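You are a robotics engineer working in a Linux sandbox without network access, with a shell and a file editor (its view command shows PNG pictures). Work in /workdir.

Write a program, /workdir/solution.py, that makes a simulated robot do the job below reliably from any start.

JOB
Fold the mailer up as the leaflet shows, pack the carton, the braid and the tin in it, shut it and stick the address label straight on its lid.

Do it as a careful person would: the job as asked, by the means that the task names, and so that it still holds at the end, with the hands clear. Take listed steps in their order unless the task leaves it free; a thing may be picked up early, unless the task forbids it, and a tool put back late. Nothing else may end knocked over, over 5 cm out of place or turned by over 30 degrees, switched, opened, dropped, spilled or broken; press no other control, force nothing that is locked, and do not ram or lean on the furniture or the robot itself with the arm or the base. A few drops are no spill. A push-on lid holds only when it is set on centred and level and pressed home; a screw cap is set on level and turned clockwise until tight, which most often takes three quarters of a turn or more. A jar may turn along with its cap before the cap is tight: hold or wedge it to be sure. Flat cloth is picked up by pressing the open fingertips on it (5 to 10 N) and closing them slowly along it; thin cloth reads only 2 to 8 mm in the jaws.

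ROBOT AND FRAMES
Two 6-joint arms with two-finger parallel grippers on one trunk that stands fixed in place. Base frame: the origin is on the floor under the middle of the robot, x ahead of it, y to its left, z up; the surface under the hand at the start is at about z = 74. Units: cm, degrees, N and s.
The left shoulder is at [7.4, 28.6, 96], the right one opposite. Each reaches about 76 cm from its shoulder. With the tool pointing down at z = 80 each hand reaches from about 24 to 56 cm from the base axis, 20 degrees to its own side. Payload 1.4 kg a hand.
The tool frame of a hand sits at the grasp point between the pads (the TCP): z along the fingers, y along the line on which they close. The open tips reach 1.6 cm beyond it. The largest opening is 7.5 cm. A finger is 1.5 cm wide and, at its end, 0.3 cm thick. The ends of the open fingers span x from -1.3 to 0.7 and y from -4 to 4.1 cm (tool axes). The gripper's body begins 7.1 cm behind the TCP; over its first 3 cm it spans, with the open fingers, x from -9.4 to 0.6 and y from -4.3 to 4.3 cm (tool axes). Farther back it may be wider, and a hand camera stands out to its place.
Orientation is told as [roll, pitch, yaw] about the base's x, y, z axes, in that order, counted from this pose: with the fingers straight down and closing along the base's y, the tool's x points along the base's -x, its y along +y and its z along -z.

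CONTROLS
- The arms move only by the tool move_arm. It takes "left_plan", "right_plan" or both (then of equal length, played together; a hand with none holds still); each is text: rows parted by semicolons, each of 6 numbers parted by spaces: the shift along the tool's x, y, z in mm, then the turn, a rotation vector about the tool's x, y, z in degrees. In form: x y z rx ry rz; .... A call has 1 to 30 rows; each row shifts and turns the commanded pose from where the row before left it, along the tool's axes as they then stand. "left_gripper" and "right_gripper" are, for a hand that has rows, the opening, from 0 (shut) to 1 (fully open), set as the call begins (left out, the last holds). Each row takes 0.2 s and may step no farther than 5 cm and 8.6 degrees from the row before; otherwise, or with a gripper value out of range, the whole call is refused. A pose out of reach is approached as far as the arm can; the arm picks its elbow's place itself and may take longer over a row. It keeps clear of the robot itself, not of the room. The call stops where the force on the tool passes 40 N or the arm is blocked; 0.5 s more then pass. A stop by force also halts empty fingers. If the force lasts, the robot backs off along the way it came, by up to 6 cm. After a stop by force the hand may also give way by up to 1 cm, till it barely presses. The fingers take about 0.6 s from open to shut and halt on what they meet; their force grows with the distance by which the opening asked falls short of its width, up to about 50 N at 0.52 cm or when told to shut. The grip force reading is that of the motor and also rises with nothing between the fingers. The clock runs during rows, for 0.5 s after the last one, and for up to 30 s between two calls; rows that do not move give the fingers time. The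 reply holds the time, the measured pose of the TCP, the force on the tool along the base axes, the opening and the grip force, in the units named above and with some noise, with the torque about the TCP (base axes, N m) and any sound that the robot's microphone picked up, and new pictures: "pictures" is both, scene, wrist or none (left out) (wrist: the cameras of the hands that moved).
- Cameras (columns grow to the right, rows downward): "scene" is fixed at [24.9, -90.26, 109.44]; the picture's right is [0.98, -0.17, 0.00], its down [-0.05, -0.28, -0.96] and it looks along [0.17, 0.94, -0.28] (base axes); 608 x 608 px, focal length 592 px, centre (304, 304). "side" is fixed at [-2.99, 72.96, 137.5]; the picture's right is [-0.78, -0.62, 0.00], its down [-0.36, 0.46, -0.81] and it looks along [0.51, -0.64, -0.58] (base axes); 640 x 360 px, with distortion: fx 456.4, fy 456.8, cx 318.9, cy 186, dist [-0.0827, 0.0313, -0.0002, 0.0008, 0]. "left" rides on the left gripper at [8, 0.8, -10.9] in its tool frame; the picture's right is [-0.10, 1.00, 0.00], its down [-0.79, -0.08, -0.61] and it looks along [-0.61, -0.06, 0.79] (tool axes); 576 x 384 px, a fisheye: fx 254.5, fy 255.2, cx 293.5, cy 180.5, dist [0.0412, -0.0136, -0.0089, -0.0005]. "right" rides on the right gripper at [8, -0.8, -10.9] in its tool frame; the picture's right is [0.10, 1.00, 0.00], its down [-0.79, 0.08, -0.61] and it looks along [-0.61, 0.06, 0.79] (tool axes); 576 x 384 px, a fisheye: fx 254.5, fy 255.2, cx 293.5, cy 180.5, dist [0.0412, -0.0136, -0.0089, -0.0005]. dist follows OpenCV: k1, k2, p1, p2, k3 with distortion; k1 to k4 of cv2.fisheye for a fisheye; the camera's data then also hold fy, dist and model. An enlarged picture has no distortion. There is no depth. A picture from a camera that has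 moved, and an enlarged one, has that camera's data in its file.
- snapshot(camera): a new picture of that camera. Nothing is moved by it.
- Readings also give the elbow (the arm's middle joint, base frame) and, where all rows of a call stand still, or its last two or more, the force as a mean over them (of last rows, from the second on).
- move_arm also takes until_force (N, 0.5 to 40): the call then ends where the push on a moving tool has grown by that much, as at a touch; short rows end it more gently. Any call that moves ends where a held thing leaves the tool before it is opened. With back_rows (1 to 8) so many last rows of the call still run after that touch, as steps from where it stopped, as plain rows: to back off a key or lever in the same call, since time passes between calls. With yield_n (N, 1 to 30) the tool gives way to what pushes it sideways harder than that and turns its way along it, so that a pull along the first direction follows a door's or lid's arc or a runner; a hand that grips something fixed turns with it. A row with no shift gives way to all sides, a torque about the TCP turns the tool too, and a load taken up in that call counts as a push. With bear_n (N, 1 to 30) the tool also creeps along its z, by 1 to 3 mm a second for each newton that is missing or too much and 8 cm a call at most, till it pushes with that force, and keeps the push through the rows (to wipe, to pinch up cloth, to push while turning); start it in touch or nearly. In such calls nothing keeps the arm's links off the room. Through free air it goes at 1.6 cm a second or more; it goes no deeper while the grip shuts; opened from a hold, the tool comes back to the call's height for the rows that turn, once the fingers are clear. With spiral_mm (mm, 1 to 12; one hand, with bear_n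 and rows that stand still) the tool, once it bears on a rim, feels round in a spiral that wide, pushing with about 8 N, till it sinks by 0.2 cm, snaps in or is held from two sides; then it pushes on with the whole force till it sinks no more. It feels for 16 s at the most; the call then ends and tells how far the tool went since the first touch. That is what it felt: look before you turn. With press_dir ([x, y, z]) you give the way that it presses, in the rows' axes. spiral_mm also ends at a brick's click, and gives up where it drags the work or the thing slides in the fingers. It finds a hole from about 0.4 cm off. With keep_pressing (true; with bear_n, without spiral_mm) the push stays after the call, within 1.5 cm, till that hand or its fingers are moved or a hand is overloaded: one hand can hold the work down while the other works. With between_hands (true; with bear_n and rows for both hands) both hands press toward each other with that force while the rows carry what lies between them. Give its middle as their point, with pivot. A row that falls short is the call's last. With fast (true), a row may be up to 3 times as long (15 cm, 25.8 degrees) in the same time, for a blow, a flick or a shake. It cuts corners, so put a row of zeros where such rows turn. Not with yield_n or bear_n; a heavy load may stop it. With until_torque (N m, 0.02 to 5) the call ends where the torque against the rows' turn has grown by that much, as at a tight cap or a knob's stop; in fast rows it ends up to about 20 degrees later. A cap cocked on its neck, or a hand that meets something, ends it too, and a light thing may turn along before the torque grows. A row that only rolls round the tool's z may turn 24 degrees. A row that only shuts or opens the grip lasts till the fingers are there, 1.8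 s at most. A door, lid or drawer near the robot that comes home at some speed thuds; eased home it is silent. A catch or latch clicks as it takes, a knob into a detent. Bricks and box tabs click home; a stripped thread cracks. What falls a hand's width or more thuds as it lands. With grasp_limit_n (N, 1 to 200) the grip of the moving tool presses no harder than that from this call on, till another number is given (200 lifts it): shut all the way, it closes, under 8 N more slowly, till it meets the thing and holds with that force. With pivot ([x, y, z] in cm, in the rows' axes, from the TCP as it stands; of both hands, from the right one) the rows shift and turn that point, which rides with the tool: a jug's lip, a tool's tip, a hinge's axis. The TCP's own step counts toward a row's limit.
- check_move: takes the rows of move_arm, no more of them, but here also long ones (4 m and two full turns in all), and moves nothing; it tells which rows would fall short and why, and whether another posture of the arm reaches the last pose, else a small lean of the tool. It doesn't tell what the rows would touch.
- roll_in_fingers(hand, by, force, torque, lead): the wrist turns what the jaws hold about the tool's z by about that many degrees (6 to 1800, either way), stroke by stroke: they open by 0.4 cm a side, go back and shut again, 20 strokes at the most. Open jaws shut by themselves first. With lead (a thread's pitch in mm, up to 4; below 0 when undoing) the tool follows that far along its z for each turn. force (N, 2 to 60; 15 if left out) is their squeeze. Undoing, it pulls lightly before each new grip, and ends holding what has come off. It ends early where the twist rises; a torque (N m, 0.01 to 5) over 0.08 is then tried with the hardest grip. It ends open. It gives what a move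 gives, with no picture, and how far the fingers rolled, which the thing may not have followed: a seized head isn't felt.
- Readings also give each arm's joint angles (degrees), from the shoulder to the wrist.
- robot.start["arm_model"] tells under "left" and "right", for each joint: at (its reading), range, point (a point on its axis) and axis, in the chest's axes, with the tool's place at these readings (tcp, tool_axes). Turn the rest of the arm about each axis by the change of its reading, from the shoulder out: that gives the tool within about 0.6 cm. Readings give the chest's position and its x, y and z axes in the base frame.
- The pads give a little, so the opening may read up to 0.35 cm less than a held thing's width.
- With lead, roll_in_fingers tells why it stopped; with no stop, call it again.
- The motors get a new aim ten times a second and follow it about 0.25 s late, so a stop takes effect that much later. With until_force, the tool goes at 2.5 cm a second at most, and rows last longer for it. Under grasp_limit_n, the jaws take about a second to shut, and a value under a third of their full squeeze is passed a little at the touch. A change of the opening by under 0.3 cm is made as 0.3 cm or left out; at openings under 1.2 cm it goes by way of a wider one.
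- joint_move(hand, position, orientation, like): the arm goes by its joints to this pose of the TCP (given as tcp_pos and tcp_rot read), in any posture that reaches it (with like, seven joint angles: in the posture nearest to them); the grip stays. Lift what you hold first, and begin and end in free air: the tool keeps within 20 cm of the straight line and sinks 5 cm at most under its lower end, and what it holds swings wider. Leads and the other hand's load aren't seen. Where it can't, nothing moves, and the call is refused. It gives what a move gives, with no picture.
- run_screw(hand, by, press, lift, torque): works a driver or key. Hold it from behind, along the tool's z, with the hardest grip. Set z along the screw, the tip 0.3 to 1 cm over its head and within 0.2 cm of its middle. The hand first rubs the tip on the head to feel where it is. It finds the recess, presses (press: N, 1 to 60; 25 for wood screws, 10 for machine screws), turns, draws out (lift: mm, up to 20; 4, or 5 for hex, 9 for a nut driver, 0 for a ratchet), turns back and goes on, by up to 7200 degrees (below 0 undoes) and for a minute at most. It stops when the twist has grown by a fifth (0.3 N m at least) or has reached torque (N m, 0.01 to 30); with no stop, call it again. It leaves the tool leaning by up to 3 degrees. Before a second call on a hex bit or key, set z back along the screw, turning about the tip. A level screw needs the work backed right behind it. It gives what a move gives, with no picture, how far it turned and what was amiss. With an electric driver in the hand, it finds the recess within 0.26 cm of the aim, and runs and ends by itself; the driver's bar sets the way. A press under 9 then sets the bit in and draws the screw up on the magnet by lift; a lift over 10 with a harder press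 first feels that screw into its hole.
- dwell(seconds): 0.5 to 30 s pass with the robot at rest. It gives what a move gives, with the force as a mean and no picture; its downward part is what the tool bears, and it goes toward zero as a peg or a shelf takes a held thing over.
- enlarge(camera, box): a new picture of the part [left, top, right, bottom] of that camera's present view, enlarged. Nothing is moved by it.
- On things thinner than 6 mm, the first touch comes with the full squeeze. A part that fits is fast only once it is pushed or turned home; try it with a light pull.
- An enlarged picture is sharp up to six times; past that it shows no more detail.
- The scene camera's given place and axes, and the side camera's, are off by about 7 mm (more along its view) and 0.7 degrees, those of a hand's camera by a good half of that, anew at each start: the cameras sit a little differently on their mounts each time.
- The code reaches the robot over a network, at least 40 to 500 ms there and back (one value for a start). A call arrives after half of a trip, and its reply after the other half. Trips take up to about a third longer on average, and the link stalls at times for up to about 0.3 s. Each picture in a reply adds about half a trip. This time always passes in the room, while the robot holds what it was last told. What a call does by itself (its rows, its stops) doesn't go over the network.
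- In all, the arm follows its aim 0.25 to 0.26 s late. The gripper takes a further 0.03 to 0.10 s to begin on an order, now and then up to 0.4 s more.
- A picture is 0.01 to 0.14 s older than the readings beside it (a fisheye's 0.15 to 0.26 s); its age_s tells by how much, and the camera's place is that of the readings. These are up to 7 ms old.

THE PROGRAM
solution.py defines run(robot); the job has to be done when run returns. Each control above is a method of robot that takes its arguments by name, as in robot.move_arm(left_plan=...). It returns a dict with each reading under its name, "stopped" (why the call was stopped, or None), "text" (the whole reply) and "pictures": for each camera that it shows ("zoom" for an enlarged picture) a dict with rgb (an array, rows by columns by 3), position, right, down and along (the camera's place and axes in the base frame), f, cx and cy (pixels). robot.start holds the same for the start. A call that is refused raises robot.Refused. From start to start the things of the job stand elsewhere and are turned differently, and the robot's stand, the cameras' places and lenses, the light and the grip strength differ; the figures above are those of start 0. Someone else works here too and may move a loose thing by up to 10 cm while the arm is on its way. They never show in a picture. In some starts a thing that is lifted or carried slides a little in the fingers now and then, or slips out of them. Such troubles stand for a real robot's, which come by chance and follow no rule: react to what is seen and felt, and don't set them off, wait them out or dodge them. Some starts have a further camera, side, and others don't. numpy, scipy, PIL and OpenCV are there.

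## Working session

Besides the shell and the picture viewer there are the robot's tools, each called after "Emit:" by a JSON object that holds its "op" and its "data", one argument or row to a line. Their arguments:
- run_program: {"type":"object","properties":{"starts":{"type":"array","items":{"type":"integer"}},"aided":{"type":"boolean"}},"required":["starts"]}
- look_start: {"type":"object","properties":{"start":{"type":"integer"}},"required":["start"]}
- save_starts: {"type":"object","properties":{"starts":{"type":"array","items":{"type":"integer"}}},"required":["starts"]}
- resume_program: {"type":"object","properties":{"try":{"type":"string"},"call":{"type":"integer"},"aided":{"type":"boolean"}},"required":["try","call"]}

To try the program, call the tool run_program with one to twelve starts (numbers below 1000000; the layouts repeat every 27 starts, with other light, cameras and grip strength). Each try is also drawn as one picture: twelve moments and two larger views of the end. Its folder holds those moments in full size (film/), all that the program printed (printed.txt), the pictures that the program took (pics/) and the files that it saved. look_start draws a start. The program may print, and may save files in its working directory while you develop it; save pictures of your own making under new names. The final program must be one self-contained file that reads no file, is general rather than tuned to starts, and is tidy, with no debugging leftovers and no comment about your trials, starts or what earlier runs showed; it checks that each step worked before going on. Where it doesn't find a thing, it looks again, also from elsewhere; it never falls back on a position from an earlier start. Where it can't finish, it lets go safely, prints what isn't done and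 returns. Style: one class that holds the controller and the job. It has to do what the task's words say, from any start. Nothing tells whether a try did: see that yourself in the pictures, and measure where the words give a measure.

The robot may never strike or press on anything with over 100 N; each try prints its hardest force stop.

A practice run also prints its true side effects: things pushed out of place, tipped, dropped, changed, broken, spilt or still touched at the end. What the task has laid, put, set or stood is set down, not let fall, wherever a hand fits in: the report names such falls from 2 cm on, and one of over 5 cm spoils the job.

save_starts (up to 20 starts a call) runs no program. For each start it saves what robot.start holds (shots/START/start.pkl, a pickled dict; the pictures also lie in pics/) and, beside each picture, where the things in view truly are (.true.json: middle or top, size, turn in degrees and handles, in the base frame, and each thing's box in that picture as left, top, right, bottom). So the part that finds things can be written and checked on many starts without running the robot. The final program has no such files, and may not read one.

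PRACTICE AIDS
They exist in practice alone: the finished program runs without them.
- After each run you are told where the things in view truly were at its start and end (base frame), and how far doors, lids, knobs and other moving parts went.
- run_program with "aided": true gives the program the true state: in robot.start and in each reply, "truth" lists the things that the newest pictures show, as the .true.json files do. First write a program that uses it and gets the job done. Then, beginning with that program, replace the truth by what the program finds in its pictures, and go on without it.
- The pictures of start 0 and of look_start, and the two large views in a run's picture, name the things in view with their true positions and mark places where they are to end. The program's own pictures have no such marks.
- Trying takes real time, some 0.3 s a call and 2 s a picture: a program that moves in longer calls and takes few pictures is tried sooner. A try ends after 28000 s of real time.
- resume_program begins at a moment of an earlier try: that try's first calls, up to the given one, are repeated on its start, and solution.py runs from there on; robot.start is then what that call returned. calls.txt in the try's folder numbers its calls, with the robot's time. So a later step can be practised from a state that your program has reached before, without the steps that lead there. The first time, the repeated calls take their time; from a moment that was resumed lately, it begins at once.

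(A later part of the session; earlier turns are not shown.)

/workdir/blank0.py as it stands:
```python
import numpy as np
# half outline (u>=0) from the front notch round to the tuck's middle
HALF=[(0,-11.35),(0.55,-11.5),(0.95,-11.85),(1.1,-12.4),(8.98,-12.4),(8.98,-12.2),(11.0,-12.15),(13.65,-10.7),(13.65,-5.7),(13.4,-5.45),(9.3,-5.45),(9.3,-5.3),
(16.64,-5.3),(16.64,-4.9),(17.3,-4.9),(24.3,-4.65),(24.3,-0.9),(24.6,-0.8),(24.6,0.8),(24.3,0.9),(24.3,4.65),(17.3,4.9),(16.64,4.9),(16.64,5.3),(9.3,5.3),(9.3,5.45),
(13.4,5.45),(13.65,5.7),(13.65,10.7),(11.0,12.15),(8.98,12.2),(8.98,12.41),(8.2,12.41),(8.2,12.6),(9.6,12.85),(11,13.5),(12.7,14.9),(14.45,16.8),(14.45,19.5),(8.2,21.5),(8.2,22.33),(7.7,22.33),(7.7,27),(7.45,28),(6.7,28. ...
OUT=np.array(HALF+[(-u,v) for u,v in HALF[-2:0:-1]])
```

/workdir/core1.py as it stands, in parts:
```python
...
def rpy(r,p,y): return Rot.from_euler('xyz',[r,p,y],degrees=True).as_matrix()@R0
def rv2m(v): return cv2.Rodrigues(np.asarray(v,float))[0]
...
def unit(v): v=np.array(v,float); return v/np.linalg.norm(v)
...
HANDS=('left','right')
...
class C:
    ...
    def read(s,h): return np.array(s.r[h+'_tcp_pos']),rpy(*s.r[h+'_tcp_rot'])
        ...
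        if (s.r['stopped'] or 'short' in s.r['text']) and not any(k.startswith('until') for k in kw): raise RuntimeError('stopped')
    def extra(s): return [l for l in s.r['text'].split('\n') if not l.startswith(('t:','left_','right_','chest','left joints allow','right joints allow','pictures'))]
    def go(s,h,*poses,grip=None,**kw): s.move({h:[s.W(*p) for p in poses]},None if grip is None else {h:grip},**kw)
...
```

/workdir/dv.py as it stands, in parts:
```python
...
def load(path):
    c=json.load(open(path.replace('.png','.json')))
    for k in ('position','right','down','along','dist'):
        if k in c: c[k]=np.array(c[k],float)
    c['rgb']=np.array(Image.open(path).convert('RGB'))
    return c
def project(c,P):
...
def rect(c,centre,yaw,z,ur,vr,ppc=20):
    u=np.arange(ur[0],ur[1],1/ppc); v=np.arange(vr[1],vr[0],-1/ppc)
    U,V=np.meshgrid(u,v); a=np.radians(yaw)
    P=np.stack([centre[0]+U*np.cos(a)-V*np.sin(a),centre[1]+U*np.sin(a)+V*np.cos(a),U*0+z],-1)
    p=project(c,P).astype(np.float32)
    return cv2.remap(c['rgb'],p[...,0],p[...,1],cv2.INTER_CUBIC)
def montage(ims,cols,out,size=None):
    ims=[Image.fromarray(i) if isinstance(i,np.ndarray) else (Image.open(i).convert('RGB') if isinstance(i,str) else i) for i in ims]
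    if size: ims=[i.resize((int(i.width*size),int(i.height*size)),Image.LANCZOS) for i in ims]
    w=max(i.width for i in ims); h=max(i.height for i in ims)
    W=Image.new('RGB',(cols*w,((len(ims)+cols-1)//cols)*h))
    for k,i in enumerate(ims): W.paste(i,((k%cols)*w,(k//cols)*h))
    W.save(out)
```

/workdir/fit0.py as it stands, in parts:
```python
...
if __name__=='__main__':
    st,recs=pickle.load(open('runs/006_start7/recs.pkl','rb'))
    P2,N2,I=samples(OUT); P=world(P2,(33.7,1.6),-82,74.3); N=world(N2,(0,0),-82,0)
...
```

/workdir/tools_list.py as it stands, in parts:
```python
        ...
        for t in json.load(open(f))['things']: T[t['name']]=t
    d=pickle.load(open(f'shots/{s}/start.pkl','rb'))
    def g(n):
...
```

View /workdir/v/m.png

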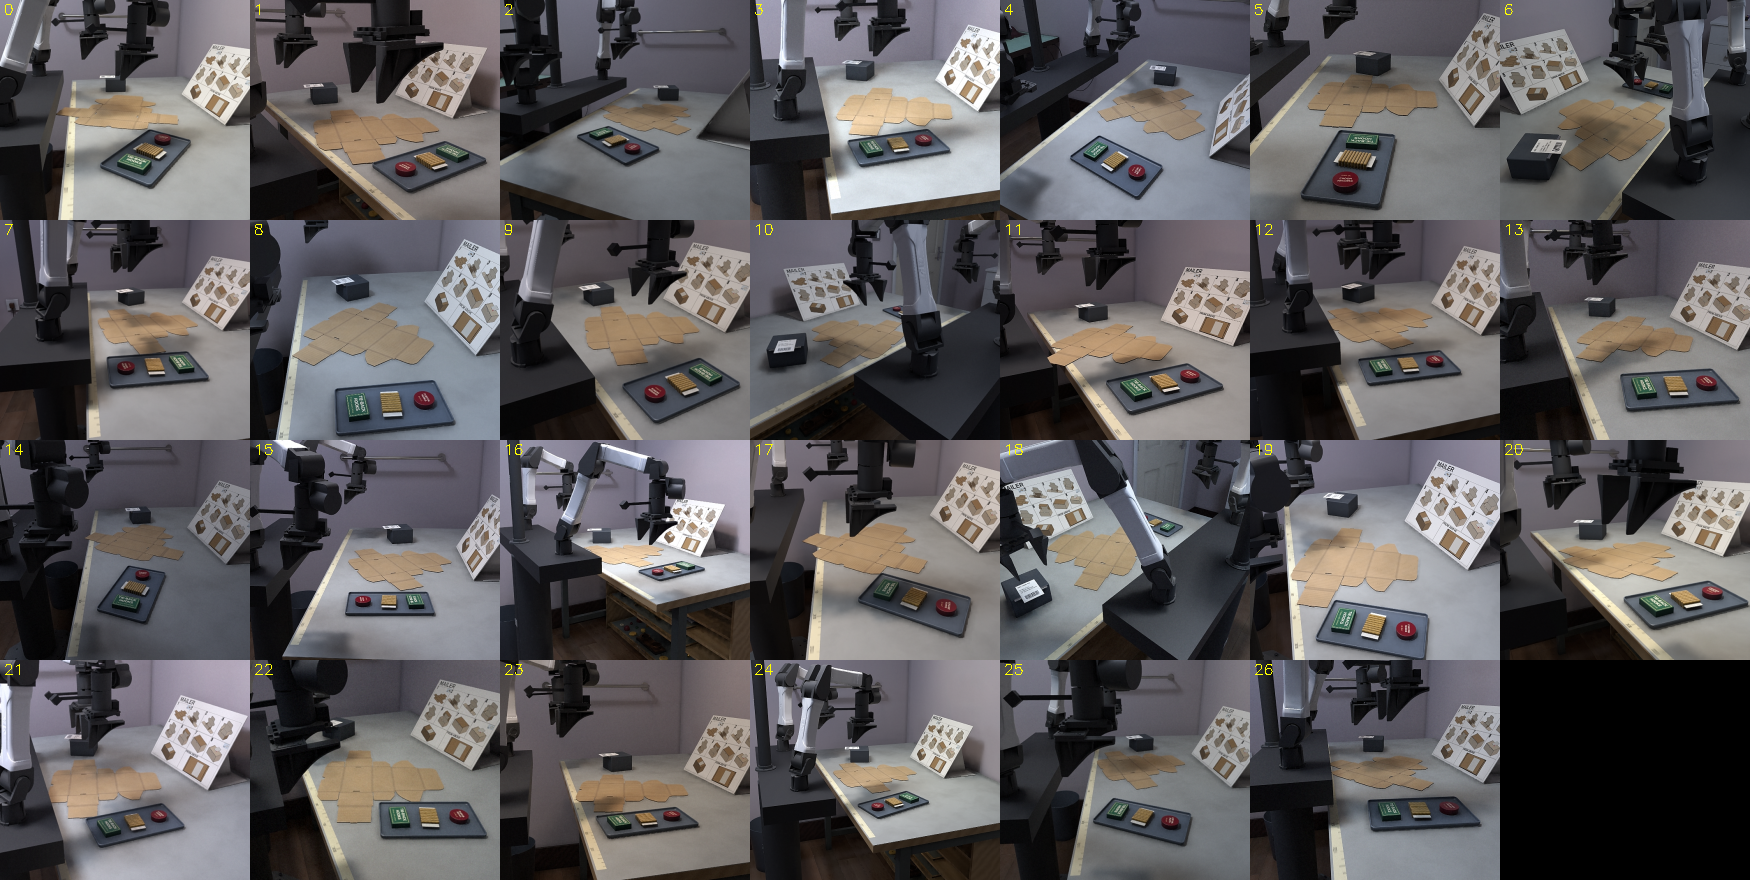

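View /workdir/v/m2.png

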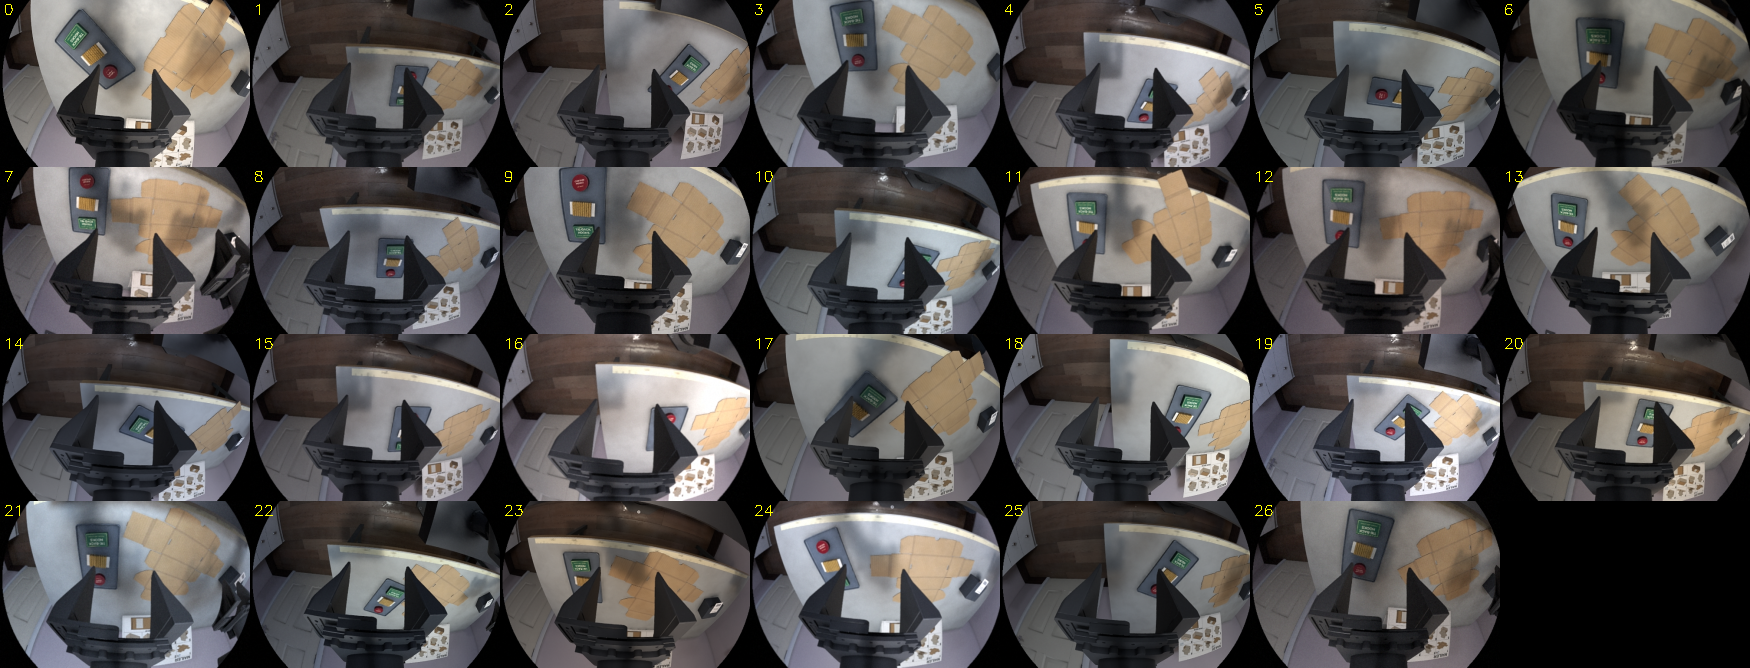

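```bash
cd /workdir && python3 - <<'E'
from dv import *
from blank0 import OUT
ims=[]
for s in range(27):
    st=pickle.load(open(f'shots/{s}/start.pkl','rb')); k=2.2
    c=st['pictures']['scene']; im=rect(c,(0,0),-90,74.0,(-60,60),(10,100),k)
    im=(255*(im/max(120,np.percentile(im,95)))**.8).clip(0,255).astype(np.uint8).copy()
    for x in (40,60,70,80): cv2.line(im,(0,int((100-x)*k)),(im.shape[1],int((100-x)*k)),(0,255,255) if x==70 else (0,120,120),1)
    cv2.putText(im,str(s),(3,14),0,.5,(255,255,0)); ims.append(im)
montage(ims,7,'v/m.png')
E
```

```text
(no output)
```

View /workdir/v/m.png

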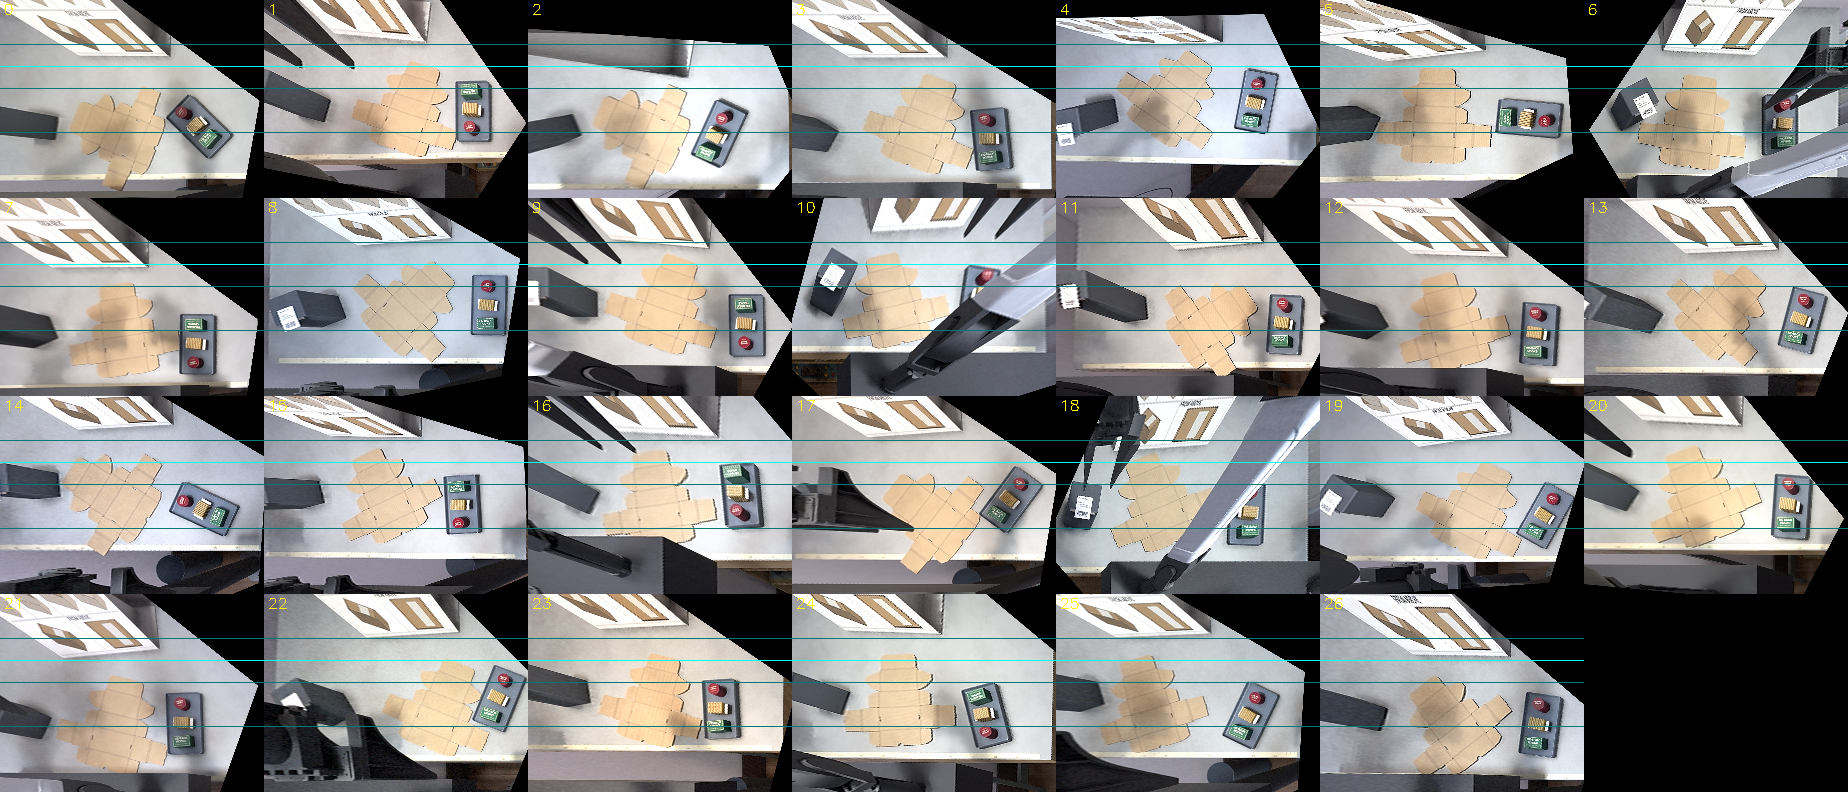

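```bash
cd /workdir && python3 - <<'E'
from dv import *
exec(open('core1.py').read())
ims=[]
for s,h in ((0,'right'),(16,'left'),(14,'right'),(7,'left')):
    st=pickle.load(open(f'shots/{s}/start.pkl','rb')); c=st['pictures'][h]; p=np.array(st[h+'_tcp_pos']); R=rpy(*st[h+'_tcp_rot'])
    x0,y0=(170,130); im=c['rgb'][y0:y0+130,x0:x0+240]; im=(255*(im/255.)**.6).astype(np.uint8); k=3.8
    im=cv2.resize(im,None,fx=k,fy=k,interpolation=cv2.INTER_CUBIC)
    for g in (1,-1):
        for pts,col in (([(.7,3.75,-5),(.7,3.75,1.55),(-.6,3.75,1.55),(-4.3,3.75,-2.6)],(0,255,0)),([(.7,3.75,1.55),(.7,3.95,1.55),(.7,4.4,-1.2),(.7,6.05,-5.3)],(255,0,0))):
            q=(project(c,p+(np.array(pts)*[1,g,1])@R.T)-[x0,y0]+.5)*k-.5
            cv2.polylines(im,[np.int32(q*16)],False,col,1,cv2.LINE_AA,4)
    ims.append(im); print(np.round(R.T@(c['position']-p),3),np.round(np.array([c['right'],c['down'],c['along']])@R,4).tolist(),c['f'],c['cx'],c['cy'],c['dist'],st[h+'_finger_gap'])
montage(ims,2,'v/m.png')
E
```

```text
[  7.968  -0.762 -10.907] [[0.098, 0.9952, -0.0001], [-0.7866, 0.0775, -0.6126], [-0.6096, 0.06, 0.7904]] 254.5 293.5 180.5 [ 0.0412 -0.0136 -0.0089 -0.0005] 7.5
[  8.074   0.769 -11.013] [[-0.097, 0.9953, -0.0015], [-0.7871, -0.0776, -0.612], [-0.6092, -0.0582, 0.7909]] 254.5 293.5 180.5 [ 0.0412 -0.0136 -0.0089 -0.0005] 7.49
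[  8.047  -0.783 -10.92 ] [[0.0974, 0.9952, 0.0023], [-0.787, 0.0783, -0.6119], [-0.6091, 0.0578, 0.791]] 254.5 293.5 180.5 [ 0.0412 -0.0136 -0.0089 -0.0005] 7.5
[  8.072   0.806 -10.953] [[-0.0969, 0.9953, 0.0008], [-0.7875, -0.0762, -0.6116], [-0.6087, -0.0599, 0.7912]] 254.5 293.5 180.5 [ 0.0412 -0.0136 -0.0089 -0.0005] 7.5
```

View /workdir/v/m.png

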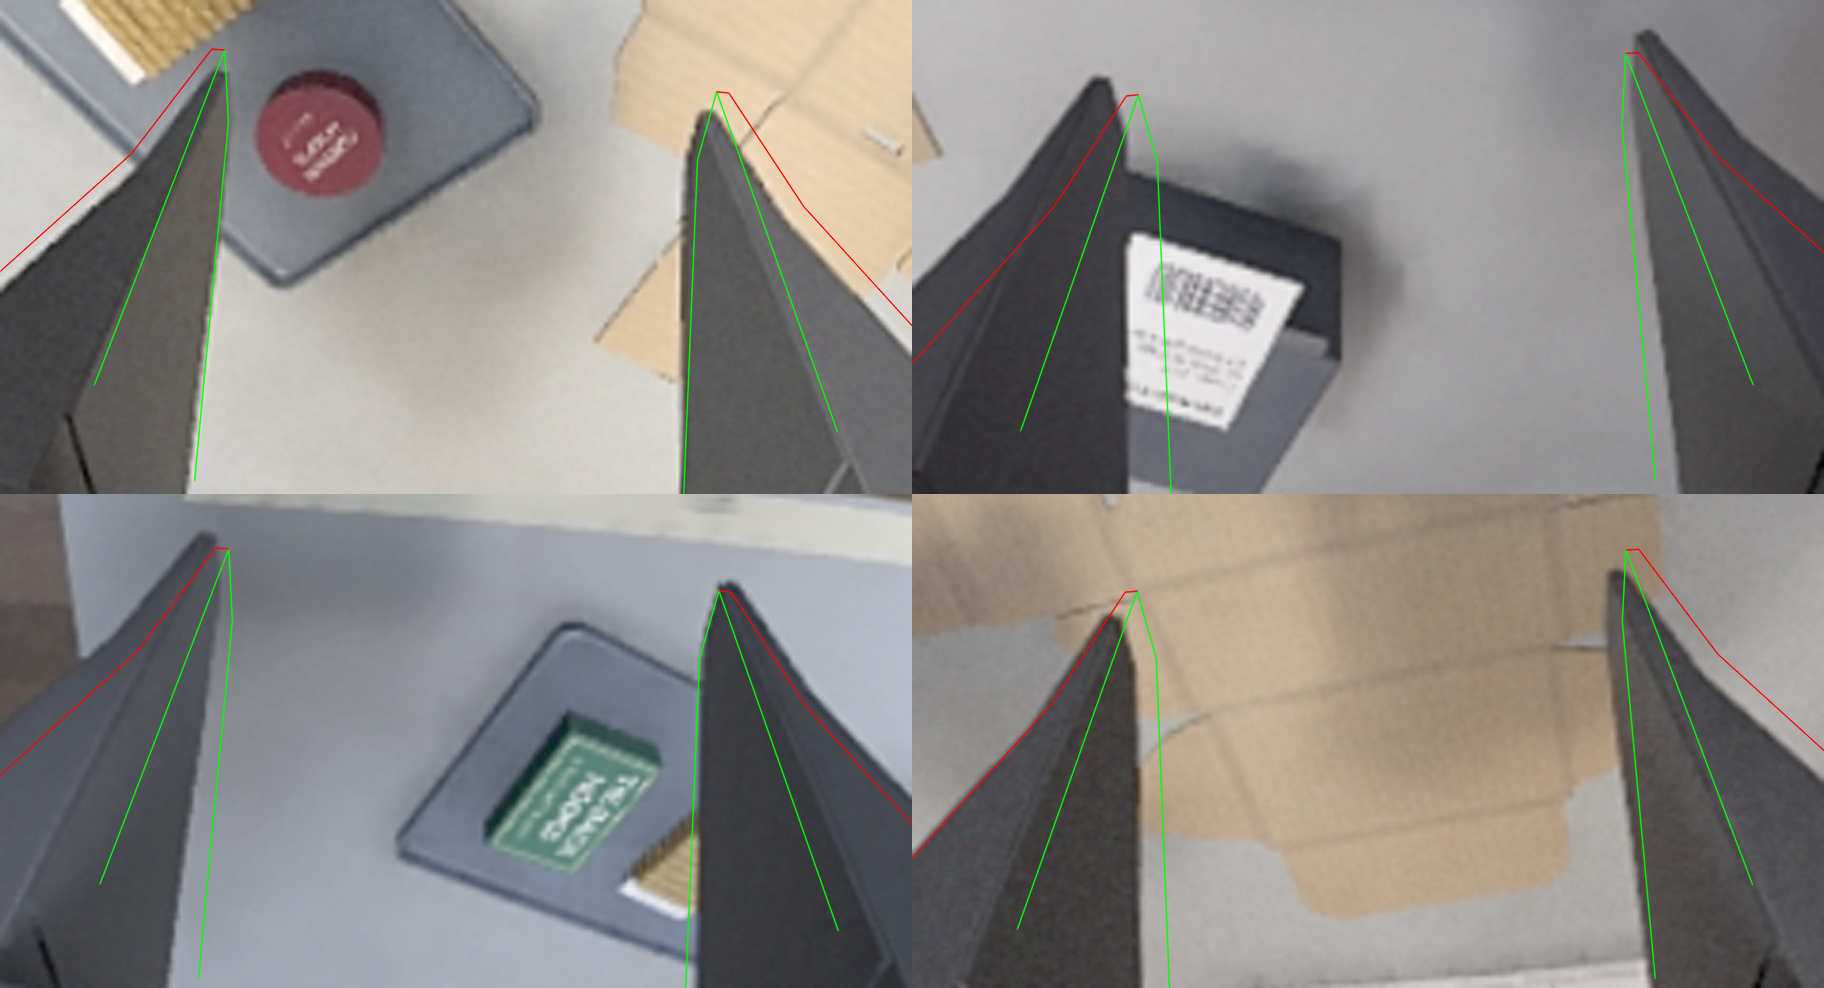

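```bash
cd /workdir && cat > fing.py <<'E'
from dv import *
exec(open('core1.py').read())
from scipy.optimize import least_squares
from scipy import ndimage as ndi
np.set_printoptions(precision=3,suppress=True,linewidth=160)
st,recs=pickle.load(open('runs/006_start7/recs.pkl','rb'))
M=np.array([rpy(*r[h+'_tcp_rot']).T@(r['pictures'][h]['position']-r[h+'_tcp_pos']) for h,m,r in recs if h=='right']); print('mount in run',M.mean(0),M.std(0))
def outline(m):
    """points and tangents"""
    chains=[[(m[0],3.75,1.55),(m[1],3.75,1.5)],[(m[2],3.75,1.0),(m[3],3.75,-2.2)],[(.7,m[4],1.2),(.7,m[5],-.9)],[(.7,m[6],-1.8),(.7,m[7],-4.5)],[(.7,3.85,m[8]),(.7,3.95,m[8])]]
    P=[];O=[]
    for ch,n,o in zip(chains,(3,10,7,7,3),((0,-1,0),(0,-1,0),(0,1,0),(0,1,0),(0,0,1))):
        for g in (1,-1):
            p=np.linspace(ch[0],ch[1],n)*[1,g,1]; t=unit(np.subtract(ch[1],ch[0]))*[1,g,1]; P+=list(p); O+=[np.r_[t,np.array(o)*[1,g,1]]]*n
    return np.array(P),np.array(O)
D=[]
for s in range(27):
    st=pickle.load(open(f'shots/{s}/start.pkl','rb'))
    for h in HANDS:
        c=dict(st['pictures'][h]); p=np.array(st[h+'_tcp_pos']); R=rpy(*st[h+'_tcp_rot'])
        c['position']=R.T@(c['position']-p)
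        for k in ('right','down','along'): c[k]=R.T@c[k]
        c['lum']=cv2.GaussianBlur(c['rgb'].astype(np.float32).mean(-1),(0,0),.6); c['h']=h; D.append(c)
for h in HANDS:
    print(h,np.mean([c['position'] for c in D if c['h']==h],0),np.std([c['position'] for c in D if c['h']==h],0),np.mean([[c['right'],c['down'],c['along']] for c in D if c['h']==h],0).round(4).tolist())
def moved(c,x):
    d=dict(c); R=rv2m(np.radians(x[3:6])); d['position']=c['position']+x[:3]
    for k in ('right','down','along'): d[k]=R@c[k]
    return d
def meas(c,P,O,L):
    p=project(c,P); t=project(c,P+.05*O[:,:3])-p; t/=np.linalg.norm(t,axis=1)[:,None]; n=np.c_[t[:,1],-t[:,0]]; n*=np.sign((n*(project(c,P+.05*O[:,3:])-p)).sum(1))[:,None]
    s=np.arange(-L-3,L+3.01,.5); X=(p[:,None]+s[None,:,None]*n[:,None]).astype(np.float32); v=cv2.remap(c['lum'],X[...,0],X[...,1],cv2.INTER_LINEAR)
    g=ndi.correlate1d(v,np.r_[-np.ones(3),0,np.ones(3)]/3,axis=1); g[:,:6]=0; g[:,-6:]=0; j=np.clip(g.argmax(1),7,len(s)-8); r=np.arange(len(p))
    a,b,cc=g[r,j-1],g[r,j],g[r,j+1]; off=np.clip(.5*(a-cc)/(a-2*b+cc-1e-9),-1,1)
    return p+(s[j]+.5*off)[:,None]*n,n,(b>20)&(v[r,j+6]>1.8*v[r,j-6])
m=np.array([.45,-.5,-1.05,-3.95,4.05,4.35,4.65,5.7,1.55]); X=np.zeros((len(D),6)); SD=np.array([.3,.3,.3,.35,.35,.35])
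for L in (14,10,5,3,3,2.5):
    P,O=outline(m); Ms=[meas(moved(c,x),P,O,L) for c,x in zip(D,X)]; sg=max(.3,L/8)
    def res(i,x,P): q,n,ok=Ms[i]; return np.r_[((project(moved(D[i],x),P)-q)*n).sum(1)*ok/sg,x/SD]
    for it in range(3):
        H=np.eye(9)/.5**2*.01; b=np.zeros(9); keep=[]
        for i in range(len(D)):
            r=res(i,X[i],P); A=np.array([(res(i,X[i]+1e-4*e,P)-r)/1e-4 for e in np.eye(6)]).T; Bm=np.array([(res(i,X[i],outline(m+1e-4*e)[0])-r)/1e-4 for e in np.eye(9)]).T
            w=np.r_[1/(1+r[:-6]**2),np.ones(6)]; Hi=np.linalg.inv((A.T*w)@A); K=(Bm.T*w)@A@Hi
            H+=(Bm.T*w)@Bm-K@(A.T*w)@Bm; b+=(Bm.T*w)@r-K@(A.T*w)@r; keep.append((Hi,A,Bm,w,r))
        dm=-np.linalg.solve(H,b)*(L<11); m=m+dm; P,O=outline(m)
        for i,(Hi,A,Bm,w,r) in enumerate(keep): X[i]-=Hi@(A.T*w)@(r+Bm@dm)
    print(L,m,X.mean(0),X.std(0),np.median(np.concatenate([np.abs(res(i,X[i],P)[:-6][Ms[i][2]]*sg) for i in range(len(D))])),np.mean([k[2].mean() for k in Ms]))
print(X[14],X[15]); print(np.sqrt(np.diag(keep[14][0])))
E
python3 fing.py
```

```text
Traceback (most recent call last):
  File "/workdir/fing.py", line 7, in <module>
    M=np.array([rpy(*r[h+'_tcp_rot']).T@(r['pictures'][h]['position']-r[h+'_tcp_pos']) for h,m,r in recs if h=='right']); print('mount in run',M.mean(0),M.std(0))
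                     ~^^^^^^^^^^^^^^
KeyError: 'right_tcp_rot'
```

```bash
cd /workdir; ls
```

```text
b.sh
blank0.py
cal7.pkl
core0.py
core1.py
dv.py
fing.py
fit0.py
fit1.py
fit2.py
fit3.py
geo.py
head7.py
lg.sh
pics
runs
shots
show.py
solution.py
st1.py
st2.py
st3.py
start0
t.py
tools_list.py
v
zs.sh
```

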